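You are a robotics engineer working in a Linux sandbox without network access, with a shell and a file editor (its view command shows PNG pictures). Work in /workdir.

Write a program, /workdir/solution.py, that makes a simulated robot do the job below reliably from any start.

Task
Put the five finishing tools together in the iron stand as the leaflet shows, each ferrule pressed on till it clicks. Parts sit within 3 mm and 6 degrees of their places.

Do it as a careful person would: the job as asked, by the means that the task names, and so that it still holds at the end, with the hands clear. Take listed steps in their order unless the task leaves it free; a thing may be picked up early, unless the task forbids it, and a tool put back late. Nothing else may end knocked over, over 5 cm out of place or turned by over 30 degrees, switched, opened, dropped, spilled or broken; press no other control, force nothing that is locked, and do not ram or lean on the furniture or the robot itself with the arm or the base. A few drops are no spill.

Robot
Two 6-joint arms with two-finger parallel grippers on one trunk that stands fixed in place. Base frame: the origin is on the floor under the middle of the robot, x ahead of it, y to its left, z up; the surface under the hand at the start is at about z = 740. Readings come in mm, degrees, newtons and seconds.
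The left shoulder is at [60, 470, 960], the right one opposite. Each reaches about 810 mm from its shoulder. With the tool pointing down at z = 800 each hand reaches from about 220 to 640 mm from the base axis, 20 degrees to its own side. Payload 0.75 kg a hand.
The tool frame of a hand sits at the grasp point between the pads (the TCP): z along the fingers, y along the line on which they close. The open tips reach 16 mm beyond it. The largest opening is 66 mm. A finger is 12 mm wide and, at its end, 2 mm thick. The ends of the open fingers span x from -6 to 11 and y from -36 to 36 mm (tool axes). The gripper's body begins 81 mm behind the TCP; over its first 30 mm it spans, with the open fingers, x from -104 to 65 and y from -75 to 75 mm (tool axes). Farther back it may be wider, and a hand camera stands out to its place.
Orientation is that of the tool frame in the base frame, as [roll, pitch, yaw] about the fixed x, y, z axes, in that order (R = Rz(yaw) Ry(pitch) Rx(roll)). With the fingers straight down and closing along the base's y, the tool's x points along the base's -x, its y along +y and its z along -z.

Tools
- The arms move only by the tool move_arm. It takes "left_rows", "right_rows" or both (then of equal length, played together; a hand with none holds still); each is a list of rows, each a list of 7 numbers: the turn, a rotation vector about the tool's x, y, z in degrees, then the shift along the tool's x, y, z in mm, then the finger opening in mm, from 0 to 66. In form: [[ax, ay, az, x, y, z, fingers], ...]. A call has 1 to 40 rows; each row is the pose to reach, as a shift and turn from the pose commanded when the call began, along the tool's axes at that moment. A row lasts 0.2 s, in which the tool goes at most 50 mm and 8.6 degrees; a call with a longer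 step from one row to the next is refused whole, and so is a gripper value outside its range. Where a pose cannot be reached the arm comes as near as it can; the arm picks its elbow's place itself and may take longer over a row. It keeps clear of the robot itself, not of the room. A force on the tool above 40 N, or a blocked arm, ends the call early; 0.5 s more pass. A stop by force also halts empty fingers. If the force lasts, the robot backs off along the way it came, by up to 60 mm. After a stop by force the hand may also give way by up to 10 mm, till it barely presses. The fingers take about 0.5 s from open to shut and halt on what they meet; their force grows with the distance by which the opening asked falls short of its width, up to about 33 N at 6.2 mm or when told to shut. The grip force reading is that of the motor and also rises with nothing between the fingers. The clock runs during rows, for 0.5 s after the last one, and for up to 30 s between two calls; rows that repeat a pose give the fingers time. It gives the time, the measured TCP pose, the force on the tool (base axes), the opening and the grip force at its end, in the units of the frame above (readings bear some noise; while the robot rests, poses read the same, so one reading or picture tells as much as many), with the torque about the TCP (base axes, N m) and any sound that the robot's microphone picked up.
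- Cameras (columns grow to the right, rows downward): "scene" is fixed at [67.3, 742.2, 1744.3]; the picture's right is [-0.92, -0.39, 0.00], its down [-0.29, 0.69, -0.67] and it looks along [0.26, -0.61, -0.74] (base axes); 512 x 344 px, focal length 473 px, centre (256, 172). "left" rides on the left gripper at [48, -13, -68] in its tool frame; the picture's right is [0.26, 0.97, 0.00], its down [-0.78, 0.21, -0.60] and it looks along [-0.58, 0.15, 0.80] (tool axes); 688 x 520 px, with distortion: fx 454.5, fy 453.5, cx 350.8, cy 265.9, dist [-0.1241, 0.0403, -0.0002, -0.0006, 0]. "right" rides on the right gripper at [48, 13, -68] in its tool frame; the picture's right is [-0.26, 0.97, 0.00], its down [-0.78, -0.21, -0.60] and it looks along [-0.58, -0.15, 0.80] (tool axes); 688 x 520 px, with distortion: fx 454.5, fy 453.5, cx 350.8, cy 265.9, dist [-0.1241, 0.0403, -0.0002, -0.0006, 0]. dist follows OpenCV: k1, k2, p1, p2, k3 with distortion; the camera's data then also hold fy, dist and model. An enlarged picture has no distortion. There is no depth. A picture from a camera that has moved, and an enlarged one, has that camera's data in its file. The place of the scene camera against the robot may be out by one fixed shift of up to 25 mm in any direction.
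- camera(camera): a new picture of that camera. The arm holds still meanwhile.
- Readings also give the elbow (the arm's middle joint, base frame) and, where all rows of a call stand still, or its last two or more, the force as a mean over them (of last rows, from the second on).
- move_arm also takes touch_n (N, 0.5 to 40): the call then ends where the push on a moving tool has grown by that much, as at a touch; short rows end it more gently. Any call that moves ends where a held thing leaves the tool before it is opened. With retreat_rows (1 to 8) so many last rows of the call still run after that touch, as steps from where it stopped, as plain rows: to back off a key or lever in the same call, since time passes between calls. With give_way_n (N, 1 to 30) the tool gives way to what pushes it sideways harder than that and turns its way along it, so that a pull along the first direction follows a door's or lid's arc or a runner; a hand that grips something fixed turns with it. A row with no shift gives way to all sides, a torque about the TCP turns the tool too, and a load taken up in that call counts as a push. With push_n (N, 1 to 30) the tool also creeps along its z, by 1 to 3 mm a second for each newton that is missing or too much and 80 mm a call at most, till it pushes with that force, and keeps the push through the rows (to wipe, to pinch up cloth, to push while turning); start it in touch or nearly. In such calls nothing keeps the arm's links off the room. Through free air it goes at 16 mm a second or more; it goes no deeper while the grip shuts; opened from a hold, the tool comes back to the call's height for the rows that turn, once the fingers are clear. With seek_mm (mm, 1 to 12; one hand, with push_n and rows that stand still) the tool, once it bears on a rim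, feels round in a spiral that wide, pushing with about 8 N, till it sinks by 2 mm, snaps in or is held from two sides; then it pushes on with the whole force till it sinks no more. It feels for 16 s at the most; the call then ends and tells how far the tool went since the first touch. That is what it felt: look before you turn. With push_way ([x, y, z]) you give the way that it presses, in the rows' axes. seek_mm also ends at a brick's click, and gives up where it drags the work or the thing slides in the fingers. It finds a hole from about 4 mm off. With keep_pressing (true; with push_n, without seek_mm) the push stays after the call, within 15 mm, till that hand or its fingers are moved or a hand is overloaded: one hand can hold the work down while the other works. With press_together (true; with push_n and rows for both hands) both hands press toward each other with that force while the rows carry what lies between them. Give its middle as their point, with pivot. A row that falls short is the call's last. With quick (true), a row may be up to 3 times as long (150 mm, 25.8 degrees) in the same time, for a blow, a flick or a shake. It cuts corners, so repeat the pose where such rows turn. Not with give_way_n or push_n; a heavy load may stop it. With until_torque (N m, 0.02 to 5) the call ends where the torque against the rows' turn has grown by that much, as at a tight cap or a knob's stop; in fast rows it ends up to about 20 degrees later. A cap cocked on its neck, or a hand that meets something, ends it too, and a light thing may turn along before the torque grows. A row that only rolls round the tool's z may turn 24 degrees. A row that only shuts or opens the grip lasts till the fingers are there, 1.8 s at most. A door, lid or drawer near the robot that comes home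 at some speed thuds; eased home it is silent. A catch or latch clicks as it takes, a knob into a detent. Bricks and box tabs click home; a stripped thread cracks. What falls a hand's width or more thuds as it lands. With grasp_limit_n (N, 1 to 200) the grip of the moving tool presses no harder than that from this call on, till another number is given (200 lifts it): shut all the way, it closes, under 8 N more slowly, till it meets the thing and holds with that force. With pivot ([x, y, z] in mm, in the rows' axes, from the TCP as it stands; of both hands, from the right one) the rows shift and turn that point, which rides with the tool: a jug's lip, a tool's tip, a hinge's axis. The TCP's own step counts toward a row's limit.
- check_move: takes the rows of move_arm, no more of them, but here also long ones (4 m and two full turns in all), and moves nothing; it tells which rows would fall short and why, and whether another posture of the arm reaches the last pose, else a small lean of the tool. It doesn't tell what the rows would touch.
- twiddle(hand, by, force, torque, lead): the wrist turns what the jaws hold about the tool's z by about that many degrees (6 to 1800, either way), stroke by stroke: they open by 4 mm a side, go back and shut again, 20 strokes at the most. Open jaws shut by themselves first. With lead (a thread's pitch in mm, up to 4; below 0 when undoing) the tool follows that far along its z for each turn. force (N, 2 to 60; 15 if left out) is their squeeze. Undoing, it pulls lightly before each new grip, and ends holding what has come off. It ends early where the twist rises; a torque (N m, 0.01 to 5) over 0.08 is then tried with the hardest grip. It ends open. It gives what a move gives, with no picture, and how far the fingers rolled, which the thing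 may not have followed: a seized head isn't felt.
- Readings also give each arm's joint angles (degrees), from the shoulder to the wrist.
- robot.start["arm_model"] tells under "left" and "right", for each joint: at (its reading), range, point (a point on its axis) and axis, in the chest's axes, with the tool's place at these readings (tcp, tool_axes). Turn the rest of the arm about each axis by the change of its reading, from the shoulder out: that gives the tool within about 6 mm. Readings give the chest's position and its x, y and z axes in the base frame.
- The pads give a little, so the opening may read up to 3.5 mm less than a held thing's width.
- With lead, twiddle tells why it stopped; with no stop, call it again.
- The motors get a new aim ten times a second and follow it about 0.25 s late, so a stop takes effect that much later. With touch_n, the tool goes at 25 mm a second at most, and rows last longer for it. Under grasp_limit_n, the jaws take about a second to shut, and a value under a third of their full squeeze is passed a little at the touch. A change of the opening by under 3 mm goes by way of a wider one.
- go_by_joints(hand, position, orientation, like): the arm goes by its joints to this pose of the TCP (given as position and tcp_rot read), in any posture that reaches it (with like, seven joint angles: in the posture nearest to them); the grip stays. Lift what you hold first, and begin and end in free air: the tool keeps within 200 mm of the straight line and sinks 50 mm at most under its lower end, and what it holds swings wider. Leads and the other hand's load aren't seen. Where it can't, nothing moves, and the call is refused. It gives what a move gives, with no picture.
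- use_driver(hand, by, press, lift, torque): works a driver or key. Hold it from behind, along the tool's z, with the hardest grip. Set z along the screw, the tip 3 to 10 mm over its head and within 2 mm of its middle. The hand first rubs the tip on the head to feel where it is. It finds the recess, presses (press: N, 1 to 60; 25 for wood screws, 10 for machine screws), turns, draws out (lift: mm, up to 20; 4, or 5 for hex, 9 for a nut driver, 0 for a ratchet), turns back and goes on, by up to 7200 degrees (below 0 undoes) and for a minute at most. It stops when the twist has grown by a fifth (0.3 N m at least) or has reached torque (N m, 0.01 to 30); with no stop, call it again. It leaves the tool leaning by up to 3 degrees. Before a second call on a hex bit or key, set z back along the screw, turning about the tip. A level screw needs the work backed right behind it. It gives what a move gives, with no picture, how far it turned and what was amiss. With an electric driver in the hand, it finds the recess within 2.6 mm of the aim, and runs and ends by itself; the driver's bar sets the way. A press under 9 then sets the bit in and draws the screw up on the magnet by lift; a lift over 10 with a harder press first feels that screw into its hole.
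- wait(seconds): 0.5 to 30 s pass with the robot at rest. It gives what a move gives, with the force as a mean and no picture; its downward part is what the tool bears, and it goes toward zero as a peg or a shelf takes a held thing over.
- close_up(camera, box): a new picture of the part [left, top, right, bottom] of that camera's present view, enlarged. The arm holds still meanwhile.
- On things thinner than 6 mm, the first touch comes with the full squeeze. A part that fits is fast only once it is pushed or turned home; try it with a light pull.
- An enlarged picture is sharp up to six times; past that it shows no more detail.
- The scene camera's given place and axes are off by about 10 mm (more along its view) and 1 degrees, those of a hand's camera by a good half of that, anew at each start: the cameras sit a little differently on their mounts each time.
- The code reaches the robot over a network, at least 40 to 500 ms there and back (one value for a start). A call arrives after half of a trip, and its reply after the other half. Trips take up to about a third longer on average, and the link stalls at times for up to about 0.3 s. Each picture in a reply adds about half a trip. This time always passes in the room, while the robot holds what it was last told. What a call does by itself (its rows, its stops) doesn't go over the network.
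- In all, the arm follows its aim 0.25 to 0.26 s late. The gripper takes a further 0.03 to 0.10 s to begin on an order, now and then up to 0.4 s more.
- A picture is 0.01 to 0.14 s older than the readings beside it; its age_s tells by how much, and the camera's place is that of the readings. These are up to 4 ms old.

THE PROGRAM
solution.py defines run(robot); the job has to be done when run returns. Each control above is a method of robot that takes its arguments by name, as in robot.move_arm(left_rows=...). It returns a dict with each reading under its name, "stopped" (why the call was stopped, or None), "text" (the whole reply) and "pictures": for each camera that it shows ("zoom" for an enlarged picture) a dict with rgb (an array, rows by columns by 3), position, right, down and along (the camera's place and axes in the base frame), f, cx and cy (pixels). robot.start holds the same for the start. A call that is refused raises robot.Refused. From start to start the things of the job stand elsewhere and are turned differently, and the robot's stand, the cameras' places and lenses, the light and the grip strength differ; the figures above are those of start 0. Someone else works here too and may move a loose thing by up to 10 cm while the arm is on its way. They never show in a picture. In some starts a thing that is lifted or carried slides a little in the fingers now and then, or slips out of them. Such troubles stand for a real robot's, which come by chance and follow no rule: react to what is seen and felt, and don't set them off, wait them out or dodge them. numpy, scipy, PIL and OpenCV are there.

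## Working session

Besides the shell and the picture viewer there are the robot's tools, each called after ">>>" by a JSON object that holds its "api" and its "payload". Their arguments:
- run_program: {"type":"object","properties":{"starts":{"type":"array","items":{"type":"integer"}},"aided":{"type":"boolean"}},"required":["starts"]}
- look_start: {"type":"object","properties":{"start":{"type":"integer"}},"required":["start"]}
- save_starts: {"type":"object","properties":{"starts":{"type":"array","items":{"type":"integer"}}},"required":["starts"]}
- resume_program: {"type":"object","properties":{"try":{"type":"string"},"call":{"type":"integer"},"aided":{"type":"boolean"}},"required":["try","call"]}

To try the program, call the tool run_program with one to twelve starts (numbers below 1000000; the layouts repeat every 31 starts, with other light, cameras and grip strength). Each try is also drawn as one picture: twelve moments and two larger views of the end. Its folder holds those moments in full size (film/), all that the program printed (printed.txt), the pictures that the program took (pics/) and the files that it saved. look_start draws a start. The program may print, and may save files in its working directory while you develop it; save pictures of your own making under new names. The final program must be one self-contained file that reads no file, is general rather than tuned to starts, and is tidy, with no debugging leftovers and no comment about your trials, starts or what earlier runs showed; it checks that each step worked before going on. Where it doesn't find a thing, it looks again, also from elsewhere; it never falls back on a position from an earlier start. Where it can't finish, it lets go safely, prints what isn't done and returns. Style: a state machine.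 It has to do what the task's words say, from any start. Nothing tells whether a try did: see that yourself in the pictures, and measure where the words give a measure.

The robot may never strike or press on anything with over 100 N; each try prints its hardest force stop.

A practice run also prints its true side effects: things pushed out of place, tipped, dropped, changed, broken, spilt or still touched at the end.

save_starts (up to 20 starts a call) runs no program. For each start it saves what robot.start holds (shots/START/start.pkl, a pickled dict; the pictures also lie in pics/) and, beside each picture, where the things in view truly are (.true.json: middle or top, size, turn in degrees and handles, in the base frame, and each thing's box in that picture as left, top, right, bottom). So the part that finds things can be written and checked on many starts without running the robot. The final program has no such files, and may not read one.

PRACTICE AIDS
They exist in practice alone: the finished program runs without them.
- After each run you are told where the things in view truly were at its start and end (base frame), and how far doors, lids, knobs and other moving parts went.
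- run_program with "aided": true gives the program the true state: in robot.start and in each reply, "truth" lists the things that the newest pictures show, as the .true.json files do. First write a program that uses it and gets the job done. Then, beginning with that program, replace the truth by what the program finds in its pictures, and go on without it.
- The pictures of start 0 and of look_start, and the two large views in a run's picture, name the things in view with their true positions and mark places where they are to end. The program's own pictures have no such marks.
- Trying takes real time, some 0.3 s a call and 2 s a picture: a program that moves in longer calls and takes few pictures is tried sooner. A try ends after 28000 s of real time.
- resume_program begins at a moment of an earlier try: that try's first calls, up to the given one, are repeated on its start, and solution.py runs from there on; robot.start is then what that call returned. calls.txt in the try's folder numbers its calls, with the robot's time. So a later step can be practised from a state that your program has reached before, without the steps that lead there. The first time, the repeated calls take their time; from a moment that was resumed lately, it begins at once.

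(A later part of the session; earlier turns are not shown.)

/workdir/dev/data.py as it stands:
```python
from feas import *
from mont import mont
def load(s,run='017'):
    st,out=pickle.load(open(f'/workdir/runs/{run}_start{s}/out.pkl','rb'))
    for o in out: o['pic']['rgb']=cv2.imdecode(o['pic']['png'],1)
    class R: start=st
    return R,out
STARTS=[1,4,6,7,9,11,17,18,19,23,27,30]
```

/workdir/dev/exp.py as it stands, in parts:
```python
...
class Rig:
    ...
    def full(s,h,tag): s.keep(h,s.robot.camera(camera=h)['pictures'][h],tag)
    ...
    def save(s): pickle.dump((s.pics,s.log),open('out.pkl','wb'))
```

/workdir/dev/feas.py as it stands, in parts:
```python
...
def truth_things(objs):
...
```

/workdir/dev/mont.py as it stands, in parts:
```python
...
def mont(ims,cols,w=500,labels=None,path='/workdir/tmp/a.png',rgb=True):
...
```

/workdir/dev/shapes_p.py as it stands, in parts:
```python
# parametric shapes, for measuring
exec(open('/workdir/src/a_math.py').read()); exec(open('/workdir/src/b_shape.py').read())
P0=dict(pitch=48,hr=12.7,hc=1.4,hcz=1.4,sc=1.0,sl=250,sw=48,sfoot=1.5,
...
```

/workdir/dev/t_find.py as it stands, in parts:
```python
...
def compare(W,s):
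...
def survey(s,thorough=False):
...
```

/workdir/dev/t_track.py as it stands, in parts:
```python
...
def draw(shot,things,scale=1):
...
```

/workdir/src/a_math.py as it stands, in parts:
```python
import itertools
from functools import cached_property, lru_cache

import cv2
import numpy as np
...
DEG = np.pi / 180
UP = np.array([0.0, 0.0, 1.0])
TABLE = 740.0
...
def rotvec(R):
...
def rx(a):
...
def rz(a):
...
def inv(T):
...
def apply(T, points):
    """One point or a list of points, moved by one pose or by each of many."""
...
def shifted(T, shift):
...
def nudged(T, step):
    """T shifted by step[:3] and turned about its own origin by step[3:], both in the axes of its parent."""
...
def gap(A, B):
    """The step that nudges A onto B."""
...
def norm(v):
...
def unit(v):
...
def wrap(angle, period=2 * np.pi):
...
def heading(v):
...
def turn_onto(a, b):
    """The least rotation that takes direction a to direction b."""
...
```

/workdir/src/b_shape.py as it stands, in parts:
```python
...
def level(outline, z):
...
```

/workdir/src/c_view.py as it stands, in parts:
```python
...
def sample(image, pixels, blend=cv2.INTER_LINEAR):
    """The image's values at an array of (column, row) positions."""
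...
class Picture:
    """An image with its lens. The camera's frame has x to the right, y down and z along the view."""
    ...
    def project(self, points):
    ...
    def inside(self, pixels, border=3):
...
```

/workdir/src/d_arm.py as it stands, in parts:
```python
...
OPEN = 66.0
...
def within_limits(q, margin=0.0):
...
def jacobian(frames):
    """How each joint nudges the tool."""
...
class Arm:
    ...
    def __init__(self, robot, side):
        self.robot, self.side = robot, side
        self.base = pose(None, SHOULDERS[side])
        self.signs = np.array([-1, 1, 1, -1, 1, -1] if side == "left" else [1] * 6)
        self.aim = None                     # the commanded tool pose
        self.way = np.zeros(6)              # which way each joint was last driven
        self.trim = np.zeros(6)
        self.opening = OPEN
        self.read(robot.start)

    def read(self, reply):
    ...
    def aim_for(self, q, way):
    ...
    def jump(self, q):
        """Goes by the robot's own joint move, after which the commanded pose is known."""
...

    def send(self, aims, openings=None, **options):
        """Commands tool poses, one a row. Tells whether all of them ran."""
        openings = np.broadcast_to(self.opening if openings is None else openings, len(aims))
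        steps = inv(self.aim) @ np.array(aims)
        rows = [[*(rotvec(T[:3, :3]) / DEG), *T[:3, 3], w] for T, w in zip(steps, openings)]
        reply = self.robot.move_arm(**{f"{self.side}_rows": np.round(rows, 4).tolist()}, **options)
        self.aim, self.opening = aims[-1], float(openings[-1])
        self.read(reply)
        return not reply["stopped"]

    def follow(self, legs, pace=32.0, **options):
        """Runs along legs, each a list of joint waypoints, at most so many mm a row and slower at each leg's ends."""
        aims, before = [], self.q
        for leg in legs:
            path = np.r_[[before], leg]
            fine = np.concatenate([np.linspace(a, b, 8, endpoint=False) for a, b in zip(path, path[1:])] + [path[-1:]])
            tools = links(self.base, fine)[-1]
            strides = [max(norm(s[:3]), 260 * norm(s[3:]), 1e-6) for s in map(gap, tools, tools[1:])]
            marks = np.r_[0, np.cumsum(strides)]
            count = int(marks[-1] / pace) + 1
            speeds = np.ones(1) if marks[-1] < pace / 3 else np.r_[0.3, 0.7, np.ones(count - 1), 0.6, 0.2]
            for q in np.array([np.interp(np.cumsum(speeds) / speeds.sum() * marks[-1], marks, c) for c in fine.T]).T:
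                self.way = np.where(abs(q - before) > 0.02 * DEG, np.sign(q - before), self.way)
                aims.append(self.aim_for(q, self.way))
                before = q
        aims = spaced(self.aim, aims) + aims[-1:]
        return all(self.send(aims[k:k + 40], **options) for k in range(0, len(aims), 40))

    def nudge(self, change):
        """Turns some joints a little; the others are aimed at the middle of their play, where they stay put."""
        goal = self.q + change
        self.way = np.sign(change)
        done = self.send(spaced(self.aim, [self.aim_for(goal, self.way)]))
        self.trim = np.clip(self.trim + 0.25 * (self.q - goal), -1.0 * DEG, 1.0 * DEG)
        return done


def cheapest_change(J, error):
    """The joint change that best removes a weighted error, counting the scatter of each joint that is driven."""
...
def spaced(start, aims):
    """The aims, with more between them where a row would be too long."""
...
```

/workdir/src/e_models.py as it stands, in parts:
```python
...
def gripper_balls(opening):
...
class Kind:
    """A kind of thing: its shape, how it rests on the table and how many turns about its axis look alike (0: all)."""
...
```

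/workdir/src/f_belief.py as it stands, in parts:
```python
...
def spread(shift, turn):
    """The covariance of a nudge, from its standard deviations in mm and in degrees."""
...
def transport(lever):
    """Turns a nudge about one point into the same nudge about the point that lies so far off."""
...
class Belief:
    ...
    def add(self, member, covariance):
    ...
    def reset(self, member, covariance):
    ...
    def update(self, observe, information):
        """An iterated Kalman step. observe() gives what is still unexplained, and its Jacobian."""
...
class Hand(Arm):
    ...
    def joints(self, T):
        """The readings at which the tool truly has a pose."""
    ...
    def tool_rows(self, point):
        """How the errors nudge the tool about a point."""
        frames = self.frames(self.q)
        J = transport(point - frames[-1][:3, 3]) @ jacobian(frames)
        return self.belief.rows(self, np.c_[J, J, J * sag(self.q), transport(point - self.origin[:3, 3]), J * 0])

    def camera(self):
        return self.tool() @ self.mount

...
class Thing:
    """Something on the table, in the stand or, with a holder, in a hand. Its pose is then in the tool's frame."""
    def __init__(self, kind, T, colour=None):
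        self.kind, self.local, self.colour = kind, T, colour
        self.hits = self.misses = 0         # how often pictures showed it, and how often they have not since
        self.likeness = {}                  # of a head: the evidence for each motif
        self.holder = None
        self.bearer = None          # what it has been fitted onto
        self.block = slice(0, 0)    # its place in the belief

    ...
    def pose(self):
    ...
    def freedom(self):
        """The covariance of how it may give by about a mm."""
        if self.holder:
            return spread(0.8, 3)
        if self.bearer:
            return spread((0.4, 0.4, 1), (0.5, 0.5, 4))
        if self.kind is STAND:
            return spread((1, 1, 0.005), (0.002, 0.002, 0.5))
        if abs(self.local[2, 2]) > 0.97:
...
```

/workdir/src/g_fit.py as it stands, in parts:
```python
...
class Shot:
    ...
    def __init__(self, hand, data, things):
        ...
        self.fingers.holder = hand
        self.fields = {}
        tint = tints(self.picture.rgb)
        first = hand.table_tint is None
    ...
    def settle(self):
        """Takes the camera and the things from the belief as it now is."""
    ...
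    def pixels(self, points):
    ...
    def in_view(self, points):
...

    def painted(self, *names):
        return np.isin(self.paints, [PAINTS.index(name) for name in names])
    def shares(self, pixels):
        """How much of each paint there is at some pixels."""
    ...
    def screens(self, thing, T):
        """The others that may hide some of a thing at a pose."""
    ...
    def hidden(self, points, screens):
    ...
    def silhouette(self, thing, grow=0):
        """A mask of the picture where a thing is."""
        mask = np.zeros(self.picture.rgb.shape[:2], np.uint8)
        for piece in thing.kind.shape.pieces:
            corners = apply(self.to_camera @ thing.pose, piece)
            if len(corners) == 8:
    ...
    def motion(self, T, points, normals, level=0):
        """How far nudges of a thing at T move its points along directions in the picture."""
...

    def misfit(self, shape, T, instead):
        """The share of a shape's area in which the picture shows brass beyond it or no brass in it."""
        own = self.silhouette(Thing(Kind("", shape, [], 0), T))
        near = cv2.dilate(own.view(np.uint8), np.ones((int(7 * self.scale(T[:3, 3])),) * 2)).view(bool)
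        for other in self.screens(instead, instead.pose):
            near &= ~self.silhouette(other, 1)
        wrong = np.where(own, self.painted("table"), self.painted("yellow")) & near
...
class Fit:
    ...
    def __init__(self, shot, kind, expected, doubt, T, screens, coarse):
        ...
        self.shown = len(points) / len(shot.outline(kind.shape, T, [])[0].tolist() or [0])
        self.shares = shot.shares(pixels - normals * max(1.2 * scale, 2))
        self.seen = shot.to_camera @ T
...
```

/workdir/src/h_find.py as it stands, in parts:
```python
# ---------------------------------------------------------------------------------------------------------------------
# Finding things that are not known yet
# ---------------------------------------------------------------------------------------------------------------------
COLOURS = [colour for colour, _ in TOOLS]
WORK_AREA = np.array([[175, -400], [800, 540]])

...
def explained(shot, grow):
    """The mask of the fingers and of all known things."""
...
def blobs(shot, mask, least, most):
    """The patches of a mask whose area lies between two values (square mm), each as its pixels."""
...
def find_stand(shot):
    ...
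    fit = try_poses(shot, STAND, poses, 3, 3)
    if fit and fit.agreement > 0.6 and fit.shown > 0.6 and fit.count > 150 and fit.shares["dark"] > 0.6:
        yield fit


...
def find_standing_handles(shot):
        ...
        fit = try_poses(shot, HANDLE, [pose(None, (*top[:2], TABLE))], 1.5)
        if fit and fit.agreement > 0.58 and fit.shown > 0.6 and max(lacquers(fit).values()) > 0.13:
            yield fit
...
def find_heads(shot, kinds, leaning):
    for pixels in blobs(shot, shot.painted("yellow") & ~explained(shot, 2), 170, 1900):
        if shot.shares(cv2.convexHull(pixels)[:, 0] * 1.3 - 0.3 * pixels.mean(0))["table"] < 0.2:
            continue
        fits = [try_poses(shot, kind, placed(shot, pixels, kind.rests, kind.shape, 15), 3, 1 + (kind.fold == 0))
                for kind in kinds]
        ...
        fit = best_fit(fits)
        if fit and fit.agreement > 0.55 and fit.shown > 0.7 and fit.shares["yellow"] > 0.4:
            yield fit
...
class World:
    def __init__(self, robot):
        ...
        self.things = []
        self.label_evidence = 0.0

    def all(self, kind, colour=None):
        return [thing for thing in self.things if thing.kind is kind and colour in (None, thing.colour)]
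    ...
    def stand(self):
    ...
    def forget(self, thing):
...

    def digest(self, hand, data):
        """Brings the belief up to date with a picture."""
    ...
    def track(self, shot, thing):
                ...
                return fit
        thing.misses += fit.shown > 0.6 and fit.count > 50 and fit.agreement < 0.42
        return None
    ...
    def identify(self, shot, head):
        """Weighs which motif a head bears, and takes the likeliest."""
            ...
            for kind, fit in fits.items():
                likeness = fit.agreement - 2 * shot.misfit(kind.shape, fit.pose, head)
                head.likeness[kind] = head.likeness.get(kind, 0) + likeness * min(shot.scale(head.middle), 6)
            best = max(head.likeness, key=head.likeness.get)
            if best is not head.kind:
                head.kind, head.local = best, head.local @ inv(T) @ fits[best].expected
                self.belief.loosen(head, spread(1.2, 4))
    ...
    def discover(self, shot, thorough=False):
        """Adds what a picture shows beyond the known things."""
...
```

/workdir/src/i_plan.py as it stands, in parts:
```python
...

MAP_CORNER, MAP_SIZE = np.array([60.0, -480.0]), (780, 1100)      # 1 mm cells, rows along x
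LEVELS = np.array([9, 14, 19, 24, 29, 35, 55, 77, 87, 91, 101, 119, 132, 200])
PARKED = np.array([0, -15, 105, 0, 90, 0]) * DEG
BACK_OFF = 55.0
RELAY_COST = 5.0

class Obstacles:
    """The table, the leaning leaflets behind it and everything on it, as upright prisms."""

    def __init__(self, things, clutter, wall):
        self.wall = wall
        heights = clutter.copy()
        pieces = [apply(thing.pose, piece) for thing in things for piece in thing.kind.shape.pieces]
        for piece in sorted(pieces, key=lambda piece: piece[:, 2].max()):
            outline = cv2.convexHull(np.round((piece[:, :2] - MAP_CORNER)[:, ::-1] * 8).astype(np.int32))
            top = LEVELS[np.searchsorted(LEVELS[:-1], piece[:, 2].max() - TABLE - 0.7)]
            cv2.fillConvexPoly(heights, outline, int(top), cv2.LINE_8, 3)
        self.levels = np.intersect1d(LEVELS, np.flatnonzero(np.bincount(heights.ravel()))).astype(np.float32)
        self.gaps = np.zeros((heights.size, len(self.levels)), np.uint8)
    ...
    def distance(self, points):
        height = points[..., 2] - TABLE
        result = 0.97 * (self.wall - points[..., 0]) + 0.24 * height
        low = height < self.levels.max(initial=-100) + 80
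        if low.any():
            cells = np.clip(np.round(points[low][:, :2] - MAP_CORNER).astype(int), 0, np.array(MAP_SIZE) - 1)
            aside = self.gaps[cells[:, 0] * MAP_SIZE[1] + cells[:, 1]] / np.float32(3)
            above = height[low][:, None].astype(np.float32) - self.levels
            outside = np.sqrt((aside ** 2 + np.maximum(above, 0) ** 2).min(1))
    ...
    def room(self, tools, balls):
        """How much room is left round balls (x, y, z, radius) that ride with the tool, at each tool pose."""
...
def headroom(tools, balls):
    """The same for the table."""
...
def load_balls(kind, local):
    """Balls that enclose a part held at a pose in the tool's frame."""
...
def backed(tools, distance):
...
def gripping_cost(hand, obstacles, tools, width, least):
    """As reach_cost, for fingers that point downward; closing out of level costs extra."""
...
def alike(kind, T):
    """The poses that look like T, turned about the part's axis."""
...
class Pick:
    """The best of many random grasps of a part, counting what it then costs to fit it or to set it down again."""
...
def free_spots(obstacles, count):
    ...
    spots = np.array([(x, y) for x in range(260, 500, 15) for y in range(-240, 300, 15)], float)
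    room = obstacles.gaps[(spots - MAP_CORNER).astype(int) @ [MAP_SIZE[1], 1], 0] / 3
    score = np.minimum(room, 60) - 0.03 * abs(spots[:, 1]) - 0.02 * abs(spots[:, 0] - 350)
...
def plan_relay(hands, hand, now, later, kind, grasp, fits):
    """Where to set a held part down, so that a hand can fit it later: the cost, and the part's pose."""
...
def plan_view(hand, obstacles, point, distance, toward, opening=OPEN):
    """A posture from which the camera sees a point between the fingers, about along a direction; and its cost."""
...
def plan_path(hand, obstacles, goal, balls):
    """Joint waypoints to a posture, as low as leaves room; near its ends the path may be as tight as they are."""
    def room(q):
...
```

View /workdir/tmp/a.png

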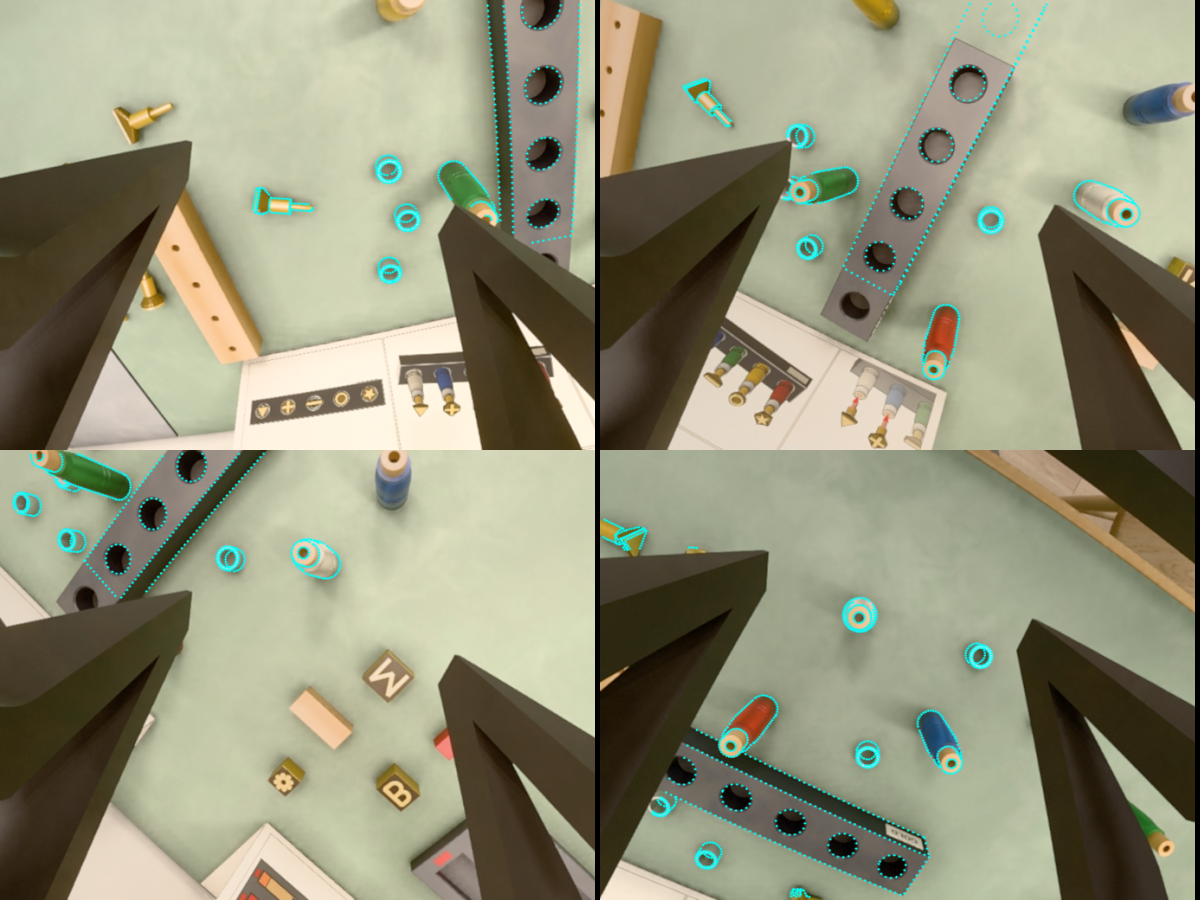

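```bash
cd /workdir; python - <<'E'
p='/workdir/src/h_find.py'; s=open(p).read()
s=s.replace('''    if fit and fit.agreement > 0.6 and fit.shown > 0.6 and fit.count > 150 and fit.shares["dark"] > 0.6:
        yield fit
''','''    if fit and fit.agreement > 0.6 and fit.shown > 0.55 and fit.shares["dark"] > 0.6:
        beyond = apply(fit.pose, [(x, y, STAND_HEIGHT) for x in (-150, 150) for y in (-15, 0, 15)])
        ends = [end[shot.in_view(end) & ~shot.hidden(end, [shot.fingers])] for end in (beyond[:3], beyond[3:])]
        rims = apply(fit.pose, [(x, 0, STAND_HEIGHT) for x in (-120, 120)])
        if any(len(end) > 1 and shot.shares(shot.pixels(end))["dark"] == 0 and shot.in_view(rim)
               and shot.shares(shot.pixels(rim[None]))["dark"] for end, rim in zip(ends, rims)):
            yield fit
''')
s=s.replace('''    for pixels in blobs(shot, shot.painted("yellow") & ~explained(shot, 2), 170, 1900):
        if shot.shares(cv2.convexHull(pixels)[:, 0] * 1.3 - 0.3 * pixels.mean(0))["table"] < 0.2:
            continue
''','''    for pixels in (patch for names in (["yellow", "wood"], ["yellow"])
                   for patch in blobs(shot, shot.painted(*names) & ~explained(shot, 2), 200, 1700)):
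        around = cv2.convexHull(pixels)[:, 0] * 1.3 - 0.3 * pixels.mean(0)
        if shot.shares(around)["table"] < 0.2 or shot.shares(pixels)["yellow"] < 0.15:
            continue
''')
s=s.replace('''fit.shown > 0.7 and fit.shares["yellow"] > 0.4:''','''fit.shown > 0.7 and fit.shares["yellow"] + fit.shares["wood"] > 0.5:''')
s=s.replace('''# ---------------------------------------------------------------------------------------------------------------------
# The world''','''class Chart:
    """What else stands on the table, carved from pictures: low clutter, and the leaflets and the wall at the back."""

    def __init__(self, shots=()):
        self.clutter = np.full(MAP_SIZE, 101, np.uint8)
        paper = np.broadcast_to(np.arange(MAP_SIZE[0])[:, None] + MAP_CORNER[0] > 570, MAP_SIZE)
        if shots:
            self.clutter, paper = self.carve(shots)
        self.clutter[:int(PLATFORM - MAP_CORNER[0])] = 101
        self.wall = sum(sign * cv2.distanceTransform(side.astype(np.uint8), cv2.DIST_L2, 5)
                        for sign, side in ((1, ~paper), (-1, paper)))

    @staticmethod
    def carve(shots):
        views = []
        for shot in shots:
            shot.hand.q, q = shot.q, shot.hand.q
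            shot.settle()
            table = cv2.morphologyEx(shot.painted("table").view(np.uint8), cv2.MORPH_OPEN, np.ones((3, 3)))
            marks = np.where(table, 1, np.where(shot.painted("white"), 6, 2)) * ~explained(shot, 3)
            views.append((shot, marks.astype(np.uint8)))
            shot.hand.q = q

        def marks_at(points):
            result = np.zeros(len(points), np.uint8)
            for shot, marks in views:
                some = np.flatnonzero(shot.in_view(points))
                result[some] |= sample(marks, shot.pixels(points[some]), cv2.INTER_NEAREST)
            return result

        cells = np.stack(np.mgrid[0.5:MAP_SIZE[0]:2, 0.5:MAP_SIZE[1]:2], -1) + MAP_CORNER
        ground = marks_at(level(cells.reshape(-1, 2), TABLE + 2)).reshape(cells.shape[:2])
        solid = cv2.morphologyEx((ground % 4 == 2).view(np.uint8), cv2.MORPH_OPEN, np.ones((3, 3))).view(bool)
        heights = np.zeros(solid.shape, np.uint8)
        for top in LEVELS[LEVELS < 30]:
            heights[solid] = top
            solid[solid] = marks_at(level(cells[solid], TABLE + top)) % 2 == 0
        white = cv2.morphologyEx((ground == 6).view(np.uint8), cv2.MORPH_CLOSE, np.ones((3, 3)))
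        white = cv2.morphologyEx(white, cv2.MORPH_OPEN, np.ones((5, 41))).view(bool)
        behind_table = np.cumsum(ground % 2 * (cells[..., 0] > 400), 0) > 25
        paper = np.logical_or.accumulate(white & behind_table & (cells[..., 0] > 520), 0)
        return [layer.repeat(2, 0).repeat(2, 1) for layer in (heights, paper)]


# ---------------------------------------------------------------------------------------------------------------------
# The world''')
s=s.replace('''        self.label_evidence = 0.0
''','''        self.label_evidence = 0.0
        self.chart = Chart()
''')
s=s.replace('''WORK_AREA = np''','''MAP_CORNER, MAP_SIZE = np.array([60.0, -480.0]), (780, 1100)      # 1 mm cells, rows along x
LEVELS = np.array([9, 14, 19, 24, 29, 35, 55, 77, 87, 91, 101, 119, 132, 200])
PLATFORM = 175                                                      # the robot's own platform reaches to this x
WORK_AREA = np''')
open(p,'w').write(s)
p='/workdir/src/i_plan.py'; s=open(p).read()
s=s.replace('''MAP_CORNER, MAP_SIZE = np.array([60.0, -480.0]), (780, 1100)      # 1 mm cells, rows along x
LEVELS = np.array([9, 14, 19, 24, 29, 35, 55, 77, 87, 91, 101, 119, 132, 200])
''','')
s=s.replace('''    def __init__(self, things, clutter, wall):
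        self.wall = wall
        heights = clutter.copy()
        pieces = [apply(thing.pose, piece) for thing in things for piece in thing.kind.shape.pieces]
        for piece in sorted(pieces, key=lambda piece: piece[:, 2].max()):
            outline = cv2.convexHull(np.round((piece[:, :2] - MAP_CORNER)[:, ::-1] * 8).astype(np.int32))
            top = LEVELS[np.searchsorted(LEVELS[:-1], piece[:, 2].max() - TABLE - 0.7)]
            cv2.fillConvexPoly(heights, outline, int(top), cv2.LINE_8, 3)
''','''    def __init__(self, things, chart):
        self.wall = chart.wall
        heights = np.zeros(MAP_SIZE, np.uint8)
        pieces = [apply(thing.pose, piece) for thing in things for piece in thing.kind.shape.pieces]
        for piece in sorted(pieces, key=lambda piece: piece[:, 2].max()):
            outline = cv2.convexHull(np.round((piece[:, :2] - MAP_CORNER)[:, ::-1] * 8).astype(np.int32))
            top = LEVELS[np.searchsorted(LEVELS[:-1], piece[:, 2].max() - TABLE - 0.7)]
            cv2.fillConvexPoly(heights, outline, int(top), cv2.LINE_8, 3)
        heights = np.maximum(heights, chart.clutter)
''')
s=s.replace('''        result = 0.97 * (self.wall - points[..., 0]) + 0.24 * height
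''','''        result = 0.97 * self.wall.ravel()[cell_of(points[..., :2] - height[..., None] * [0.24, 0])].astype(float)
''')
s=s.replace('''            cells = np.clip(np.round(points[low][:, :2] - MAP_CORNER).astype(int), 0, np.array(MAP_SIZE) - 1)
            aside = self.gaps[cells[:, 0] * MAP_SIZE[1] + cells[:, 1]] / np.float32(3)
''','''            aside = self.gaps[cell_of(points[low][:, :2])] / np.float32(3)
''')
s=s.replace("obstacles.gaps[(spots - MAP_CORNER).astype(int) @ [MAP_SIZE[1], 1], 0]","obstacles.gaps[cell_of(spots), 0]")
s=s.replace('''class Obstacles:''','''def cell_of(spots):
    cells = np.clip((spots - MAP_CORNER + 0.5).astype(int), 0, np.array(MAP_SIZE) - 1)
    return cells[..., 0] * MAP_SIZE[1] + cells[..., 1]


class Obstacles:''')
open(p,'w').write(s)
E
cd dev; export OMP_NUM_THREADS=1; cat > t2.py <<'E'
import t_find; from t_find import *
t_find.IDENT=None
def chart_image(W):
    O=Obstacles(W.things,W.chart); im=np.dstack([np.minimum(W.chart.clutter.astype(int)*7,255)]*3).astype(np.uint8); im[W.chart.wall<0]=(120,120,255); im[(O.gaps[:,0].reshape(MAP_SIZE)==0)&(W.chart.clutter==0)]=(255,160,0); return im[::-1,::-1]
if __name__=='__main__':
  for s in map(int,sys.argv[1:]):
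    W,shots=survey(s); t0=time.time(); W.chart=Chart(shots); print(s,f'{time.time()-t0:.1f}',compare(W,s)); np.save(f'/workdir/tmp/ch{s}.npy',chart_image(W))
E
(python t2.py 1 4 6 7 9 11 > ../tmp/o1 2>&1 &  python t2.py 17 18 19 23 27 30 > ../tmp/o2 2>&1; wait); cat ../tmp/o1 ../tmp/o2; python -c "
from data import *
mont([np.load(f'/workdir/tmp/ch{s}.npy') for s in STARTS],4,390,STARTS)
d=pickle.load(open('../runs/005_start0/out.pkl','rb'))
import json,glob
for f in sorted(glob.glob('../runs/017_start1/pics/*.json'))[3:4]: print(open(f).read())
for o in d[:3]:
    p=[x for x in o if isinstance(x,dict)] if not isinstance(o,dict) else [o]
    for x in p: print({k:(v.shape if k=='rgb' else v) for k,v in x.items() if k in('rgb','f','cx','cy','along','position')} or list(x)[:8])
"
```

```text
1 1.7 label 0.9 ring->cross; MISSING bar; cross->ring; EXTRA triangle[402, -159]h1; margins 
4 1.6 label 2.0 star->ring; cross->star; margins 
6 1.6 label 4.0 cross->star; margins 
7 1.5 label 3.0 bar->ring; cross->ring; MISSING ferrule; margins 
9 1.5 label 4.0 ring->star; margins 
11 1.7 label 1.9 margins 
17 1.5 label 6.0 ring->star; bar->triangle; cross->ring; margins 
18 1.5 label 3.0 cross->ring; margins 
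19 1.6 label 2.0 cross->ring; margins 
23 1.6 label 2.0 MISSING green handle; MISSING blue handle; EXTRA blue handle[541, 297]h8; EXTRA green handle[633, 330]h6; margins 
27 1.4 label 2.0 EXTRA ferrule[340, 163]h5; EXTRA bar[495, -75]h1; margins 
30 1.5 label 2.0 star->cross; bar->cross; cross->star; margins 
{"position": [393.7, 125.7, 1058.2], "right": [0.3059, 0.9497, -0.0666], "down": [0.8388, -0.2358, 0.4908], "along": [0.4505, -0.206, -0.8687], "f": 454.5, "cx": 350.8, "cy": 265.9, "fy": 453.5, "dist": [-0.1241, 0.0403, -0.0002, -0.0006, 0], "model": "radial", "age_s": 0.021}
['stopped', 'text', 'time', 'left_position', 'left_tcp_rot', 'left_ft_force', 'left_mean force', 'left_ft_torque']
['stopped', 'text', 'taken', 'truth', 'pictures']
['stopped', 'text', 'time', 'left_position', 'left_tcp_rot', 'left_ft_force', 'left_mean force', 'left_ft_torque']
['stopped', 'text', '4.20 times; it has an f, cx and cy of its own', 'truth', 'pictures']
['stopped', 'text', 'time', 'left_position', 'left_tcp_rot', 'left_ft_force', 'left_mean force', 'left_ft_torque']
['stopped', 'text', '4.11 times; it has an f, cx and cy of its own', 'truth', 'pictures']
```

View /workdir/tmp/a.png

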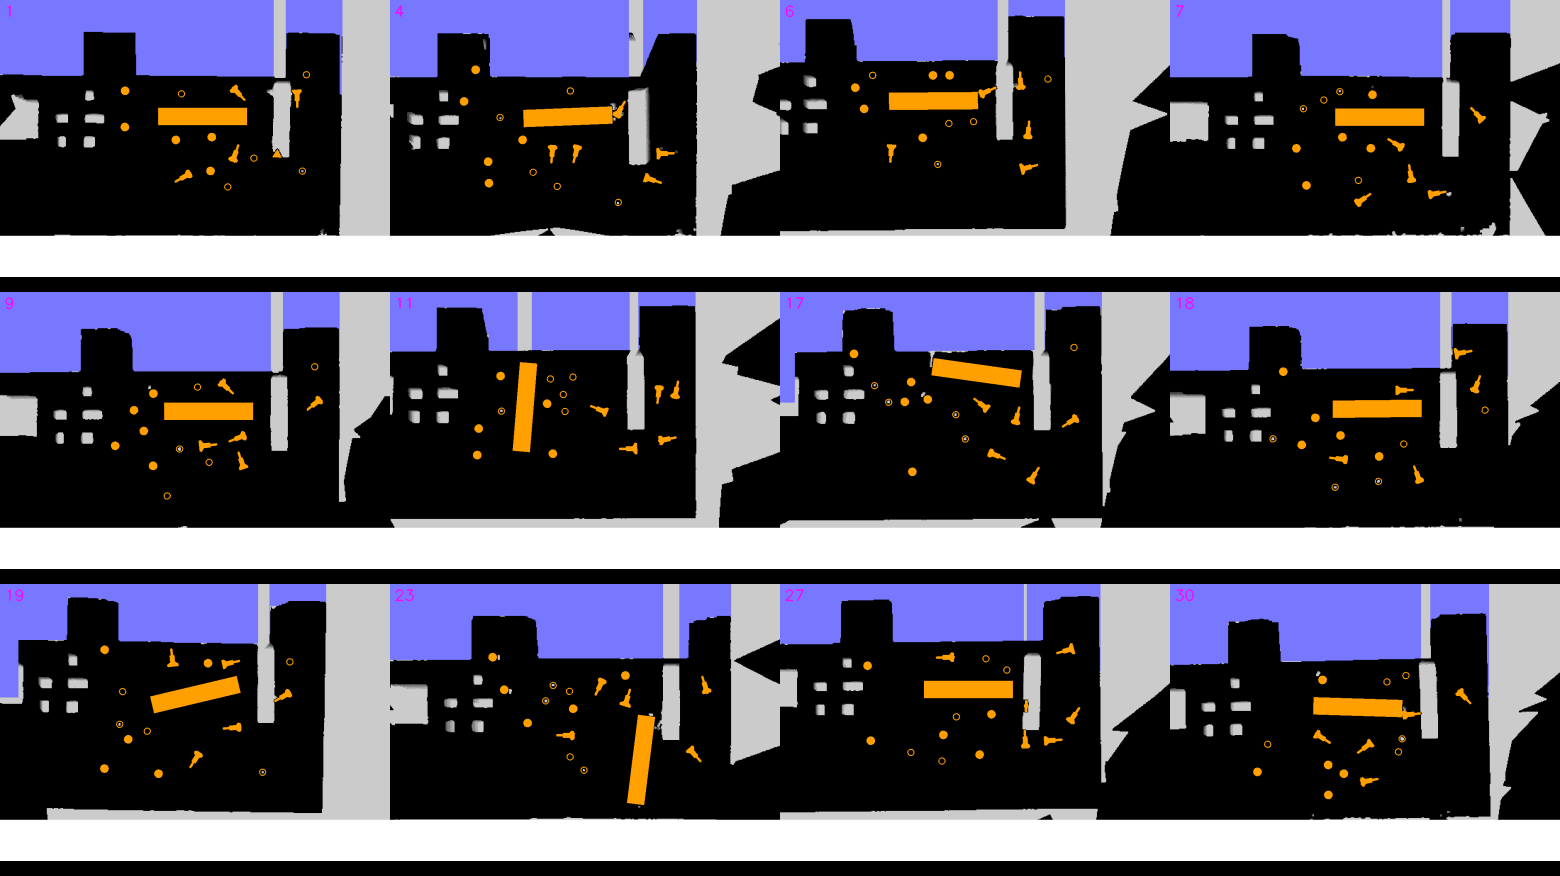

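```bash
cd /workdir; python - <<'E'
p='/workdir/src/h_find.py'; s=open(p).read()
s=s.replace("np.cumsum(ground % 2 * (cells[..., 0] > 400), 0) > 25","np.cumsum(ground % 2, 0) > 20")
s=s.replace("* ~explained(shot, 3)","* ~explained(shot, 4)")
open(p,'w').write(s)
p='/workdir/src/g_fit.py'; s=open(p).read()
s=s.replace("        for piece in thing.kind.shape.pieces:\n            corners = apply(self","        for piece in [thing.kind.shape.corners] if thing.kind is FERRULE else thing.kind.shape.pieces:\n            corners = apply(self")
open(p,'w').write(s)
E
cd dev; export OMP_NUM_THREADS=1; cat > t3.py <<'E'
import t_find; from t_find import *
ims=[]
print([(o['name'],o['centre']) for o in L[23] if o['name'] in('green handle','blue handle','red handle','iron tool stand')])
for s,name in ((1,'bar'),(7,'bar'),(4,'ring')):
    W,shots=survey(s,True); print(s,compare(W,s))
    c=[t for t in truth_things(L[s]) if t.name==name][0].middle; n=0
    for sh in shots:
        sh.hand.q=sh.q; sh.settle()
        if sh.picture.inside(sh.pixels(c),50) and not sh.hidden(c[None]+[[0,0,15],[15,0,0],[-15,0,0],[0,15,0],[0,-15,0]],[sh.fingers]).any() and n<4:
            x,y=(sh.pixels(c)*3).astype(int); ims.append(draw(sh,W.things if n%2 else [],3)[y-140:y+140,x-150:x+150]); n+=1
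    ims+=[ims[0]*0]*(4-n)
mont(ims,4,340)
E
python t3.py
```

```text
[('iron tool stand', [341.0, -84.0, 757.0]), ('red handle', [447.0, 237.0, 785.0]), ('green handle', [626.0, 321.0, 785.0]), ('blue handle', [535.0, 288.0, 785.0])]
1 label 0.9 EXTRA bar[421, 363]h2; EXTRA triangle[402, -159]h1; margins st0.96 ri0.95 ba1.41 cr0.44 ba0.28 tr0.35
7 label 3.0 bar->cross; EXTRA bar[496, 442]h3; EXTRA bar[436, 369]h2; margins cr0.39 ri0.29 ba0.06 st0.94 tr0.59
4 label 2.0 margins cr0.27 st0.39 tr1.44 ri2.08 ba0.71
```

View /workdir/tmp/a.png

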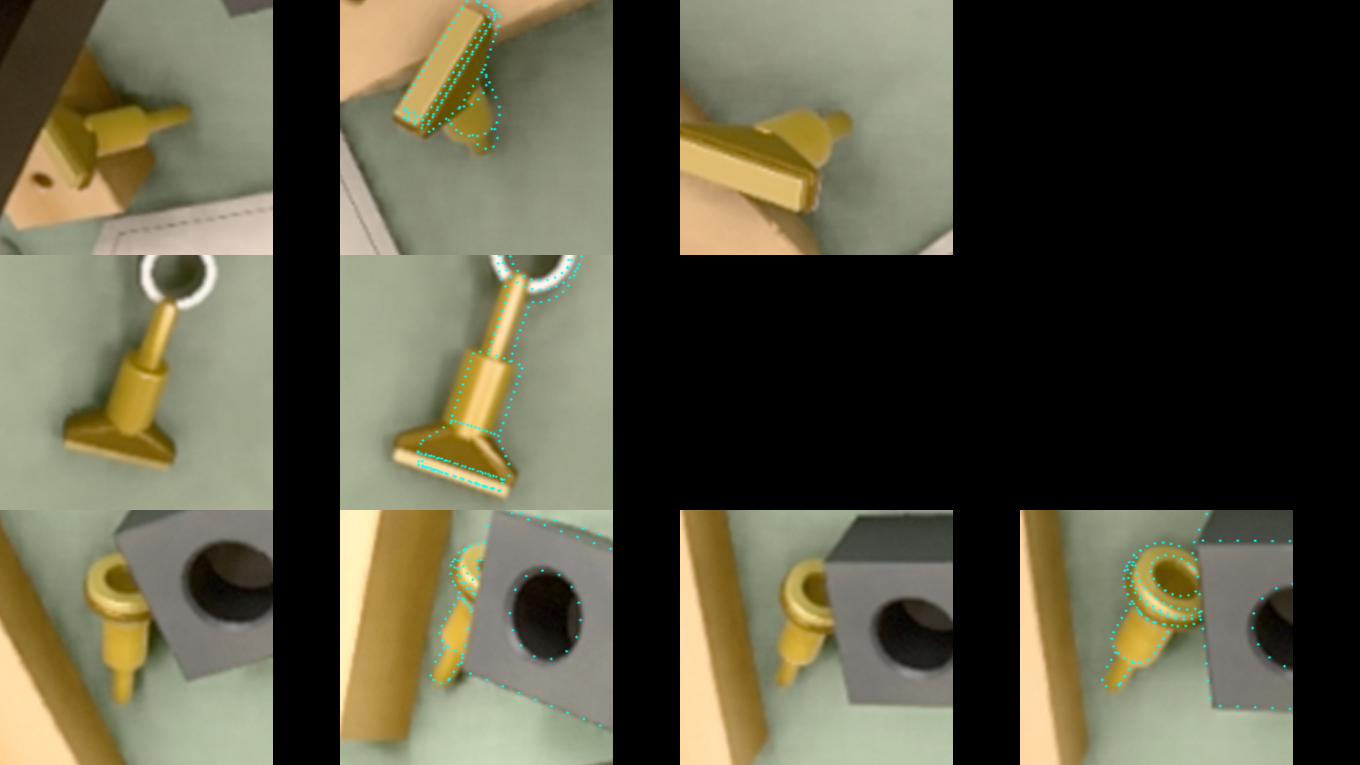

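```bash
cd /workdir; python - <<'E'
p='/workdir/src/d_arm.py'; s=open(p).read()
s=s.replace('''        return all(self.send(aims[k:k + 40], **options) for k in range(0, len(aims), 40))

    def nudge(self, change):
        """Turns some joints a little; the others are aimed at the middle of their play, where they stay put."""
        goal = self.q + change
        self.way = np.sign(change)
        done = self.send(spaced(self.aim, [self.aim_for(goal, self.way)]))
        self.trim = np.clip(self.trim + 0.25 * (self.q - goal), -1.0 * DEG, 1.0 * DEG)
        return done
''','''        done = all(self.send(aims[k:k + 40]) for k in range(0, len(aims), 40))
        self.learn(before, 0.5 * done)
        return done

    def nudge(self, change, free=True):
        """Turns some joints a little; the others are aimed at the middle of their play, where they stay put."""
        goal = self.q + change
        self.way = np.sign(change)
        done = self.send(spaced(self.aim, [self.aim_for(goal, self.way)]))
        self.learn(goal, 0.25 * (done and free))
        return done

    def learn(self, goal, share):
        self.trim = np.clip(self.trim + share * (self.q - goal), -1.0 * DEG, 1.0 * DEG)

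    def set_fingers(self, opening):
        """Moves the fingers while the arm rests in the middle of its play."""
        return self.nudge(np.zeros(6), False) and self.send([self.aim] * 2, opening)

    def regain(self, shift):
        """After a stop the commanded pose is not known: gets clear by a shift (tool axes) and commands it anew."""
        self.read(self.robot.move_arm(**{f"{self.side}_rows": [[0, 0, 0, *map(float, shift), self.opening]] * 2}))
        self.jump(self.q)
''')
s=s.replace("def follow(self, legs, pace=32.0, **options):","def follow(self, legs, pace=32.0):")
s=s.replace('''    def send(self, aims, openings=None, **options):
        """Commands tool poses, one a row. Tells whether all of them ran."""
        openings = np.broadcast_to(self.opening if openings is None else openings, len(aims))
        steps = inv(self.aim) @ np.array(aims)
        rows = [[*(rotvec(T[:3, :3]) / DEG), *T[:3, 3], w] for T, w in zip(steps, openings)]
        reply = self.robot.move_arm(**{f"{self.side}_rows": np.round(rows, 4).tolist()}, **options)
        self.aim, self.opening = aims[-1], float(openings[-1])
''','''    def send(self, aims, opening=None):
        """Commands tool poses, one a row. Tells whether all of them ran."""
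        self.opening = self.opening if opening is None else float(opening)
        rows = [[*(rotvec(T[:3, :3]) / DEG), *T[:3, 3], self.opening] for T in inv(self.aim) @ np.array(aims)]
        reply = self.robot.move_arm(**{f"{self.side}_rows": np.round(rows, 4).tolist()})
        self.aim = aims[-1]
        self.clicks += "snap" in reply["text"] or "click" in reply["text"]
''')
s=s.replace("        self.opening = OPEN\n","        self.opening = OPEN\n        self.clicks = 0\n")
open(p,'w').write(s)

p='/workdir/src/g_fit.py'; s=open(p).read()
s=s.replace('''        self.shares = shot.shares(pixels''','''        self.whole = self.shown * shot.in_view(apply(T, kind.shape.corners)).mean()
        self.shares = shot.shares(pixels''')
s=s.replace('''        self.fields = {}
''','''        self.enlarged = not self.picture.dist.any()
        self.fields, self.fits = {}, {}
''',1)
open(p,'w').write(s)

p='/workdir/src/h_find.py'; s=open(p).read()
s=s.replace("thing.misses += fit.shown > 0.6 and fit.count > 50 and fit.agreement < 0.42","thing.misses += fit.whole > 0.6 and fit.count > 50 and fit.agreement < 0.42")
s=s.replace("fit.agreement > 0.58 and fit.shown > 0.6","fit.agreement > 0.58 and fit.whole > 0.5").replace("fit.shown > 0.7","fit.whole > 0.7").replace("fit.agreement > 0.6 and fit.shown > 0.6","fit.agreement > 0.6 and fit.whole > 0.6")
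s=s.replace('''fit.shares["wood"] > 0.5:
            yield fit''','''fit.shares["wood"] > 0.5:
            if shot.misfit(fit.kind.shape, fit.pose) < 0.14:
                yield fit''')
s=s.replace("shot.misfit(kind.shape, fit.pose, head)","shot.misfit(kind.shape, fit.pose, instead=head)")
s=s.replace('''    def digest(self''','''    def put(self, thing, T, give, holder=None, bearer=None):
        """Notes that a thing has been taken up, set down or fitted, at a pose that may be off by so many mm."""
        thing.holder, thing.bearer = holder, bearer
        thing.local = inv(holder.tool()) @ T if holder else T
        thing.misses = 0
        self.belief.reset(thing, thing.freedom * give ** 2)

    def anchor(self):
        """From now on the stand counts as the fixed point, and all else is in doubt against it."""
        self.belief.update(lambda: (np.zeros(6), self.stand.rows(self.belief)), np.linalg.inv(spread(0.02, 0.01)))

    def digest(self''')
open(p,'w').write(s)
p='/workdir/src/g_fit.py'; s=open(p).read()
s=s.replace('''    def misfit(self, shape, T, instead):''','''    def misfit(self, shape, T, instead=None):''')
s=s.replace('''        own = self.silhouette(Thing(Kind("", shape, [], 0), T))
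''','''        thing = Thing(Kind("", shape, [], 0), T)
        own = self.silhouette(thing)
''')
s=s.replace('''        for other in self.screens(instead, instead.pose):
''','''        for other in set(self.screens(thing, T)) - {instead}:
''')
open(p,'w').write(s)
p='/workdir/src/f_belief.py'; s=open(p).read()
s=s.replace("            return spread(0.8, 3)\n","            return spread((1, 0.3, 1), (2, 4, 2))\n")
s=s.replace("        self.likeness = {}                  # of a head: the evidence for each motif\n","        self.likeness = {}                  # the evidence for each motif of a head, or each colour of a handle\n        self.close_looks = self.relays = 0\n")
s=s.replace('''    def camera(self):''','''    def motion(self, point):
        """How each joint nudges the tool about a point."""
        frames = self.frames(self.q)
        return transport(point - frames[-1][:3, 3]) @ jacobian(frames)

    def camera(self):''')
s=s.replace('''        frames = self.frames(self.q)
        J = transport(point - frames[-1][:3, 3]) @ jacobian(frames)
        return self.belief''','''        J = self.motion(point)
        return self.belief''')
open(p,'w').write(s)
E
cat > src/j_skill.py <<'E'
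# ---------------------------------------------------------------------------------------------------------------------
# Skills: looking, travelling, picking up, setting down and fitting, with one hand at a time
# ---------------------------------------------------------------------------------------------------------------------

class Mishap(Exception):
    """Something went otherwise than planned, so the job takes stock anew."""


def tolerance(aside, height, tilt, turn):
    return np.array([aside, aside, height, tilt * DEG, tilt * DEG, turn * DEG])


ROUGH, FAIR = tolerance(1.6, 2, 2.5, 3), tolerance(0.9, 0.8, 1.8, 2.5)
CAPTURE = {HANDLE: 0.7, FERRULE: 0.28, **dict.fromkeys(HEADS.values(), 0.4)}       # how well a part is lined up (mm)
HOVER = 1.8


def squared(kind, tool, T):
    """The pose that a part at T takes when the fingers shut on it: centred between them, and square to them."""
    local = inv(tool) @ T
    axis = local[:3, 2]
    grip = local[:3, 3] + axis * np.clip((PINCH - local[:3, 3]) @ axis, 0, 2 * kind.shape.middle[2])
    return tool @ pose(turn_onto(axis, unit(axis * [1, 0, 1])), grip * [1, 0, 1]) @ pose(None, -grip) @ local


class Worker:
    def __init__(self, robot):
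        self.robot = robot
        self.world = World(robot)
        self.hands = self.world.hands
        self.hand = self.hands[0]
        self.lenses = {hand: Picture(robot.start["pictures"][hand.side]) for hand in self.hands}
        self.hint = None            # where something was last known to be before it went missing

    def obstacles(self, *without):
        return Obstacles([thing for thing in self.world.things if not thing.holder and thing not in without],
                         self.world.chart)

    # Looking

    def look(self, thorough=False):
        side = self.hand.side
        shot = self.world.digest(self.hand, self.robot.camera(camera=side)["pictures"][side])
        self.world.discover(shot, thorough)
        return shot

    def look_closely(self, point, radius):
        """Takes an enlarged picture of so many mm round a point, as far as that is in view."""
        lens = self.lenses[self.hand]
        point = apply(inv(self.hand.camera()), point)
        half = np.clip(radius * lens.focal[0] / max(point[2], 40) / lens.size[1], 0.09, 0.4) * lens.size
        middle = np.clip(lens.project(point), half, lens.size - half)
        box = np.round(np.r_[middle - half, middle + half]).astype(int).tolist()
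        return self.world.digest(self.hand, self.robot.close_up(camera=self.hand.side, box=box)["pictures"]["zoom"])

    def study(self, head):
        """Looks closely at a head to tell its motif. Tells whether it is still taken to be what it was."""
        kind = head.kind
        shot = self.look_closely(head.middle, 36)
        if head in self.world.things:
            self.world.identify(shot, head)
        return head in self.world.things and head.kind is kind

    def go_to_view(self, point, distance, toward=-UP):
        """Brings the camera of the handier hand to where it sees a point. Tells whether one could."""
        obstacles = self.obstacles()
        views = [(*plan_view(hand, obstacles, point, distance, unit(toward)), hand) for hand in self.hands]
        q, cost, hand = min(views, key=lambda view: view[1] + 1.0 * (view[2] is not self.hand))
        if np.isfinite(cost):
            self.use(hand)
            self.travel(q, OPEN)
        return np.isfinite(cost)

    # Moving

    def verify(self, done):
        """Raises a mishap where a move was stopped or the load is gone."""
        hand, load = self.hand, self.hand.load
        lost = load and hand.width < 3
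        if not done:
            hand.regain(10 * (hand.tool()[2, :3] if load else -UP))
        if lost or load and hand.width < 3:
            self.hint, hand.load = load.middle, None
            self.world.forget(load)
            raise Mishap("the part slipped out")
        if not done:
            raise Mishap("the move was stopped")

    def use(self, hand):
        if hand is not self.hand:
            self.travel(PARKED)
            self.hand = hand

    def travel(self, q, opening=None):
        hand = self.hand
        balls = gripper_balls(max(hand.width, opening or 0))
        if hand.load:
            balls = np.r_[balls, load_balls(hand.load.kind, hand.load.local)]
        path = plan_path(hand, self.obstacles(), q, balls) if within_limits(q) else None
        if path is None:
            raise Mishap("there is no way")
        legs = [[via] for via, before in zip(path, [hand.q, *path]) if norm(via - before) > 1e-6]
        if opening is not None and len(legs) > 1 and opening != hand.opening:
            self.verify(hand.follow(legs[:1]))
            legs = legs[1:]
        hand.opening = hand.opening if opening is None else opening
        self.verify(hand.follow(legs))

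    def glide(self, tool):
        """Goes straight to a tool pose near by."""
        start = self.hand.tool()
        path = self.hand.joints(np.array([nudged(start, gap(start, tool) * share) for share in (1 / 3, 2 / 3, 1)]))
        if not within_limits(path, -2 * DEG).all():
            raise Mishap("that is out of reach")
        self.verify(self.hand.follow([path], 12))

    def miss(self, tool, point):
        """The nudge about a point (tool frame) that would bring the tool to a pose."""
        return gap(self.hand.tool() @ pose(None, point), tool @ pose(None, point))

    def steer(self, tool, point, weights, tries):
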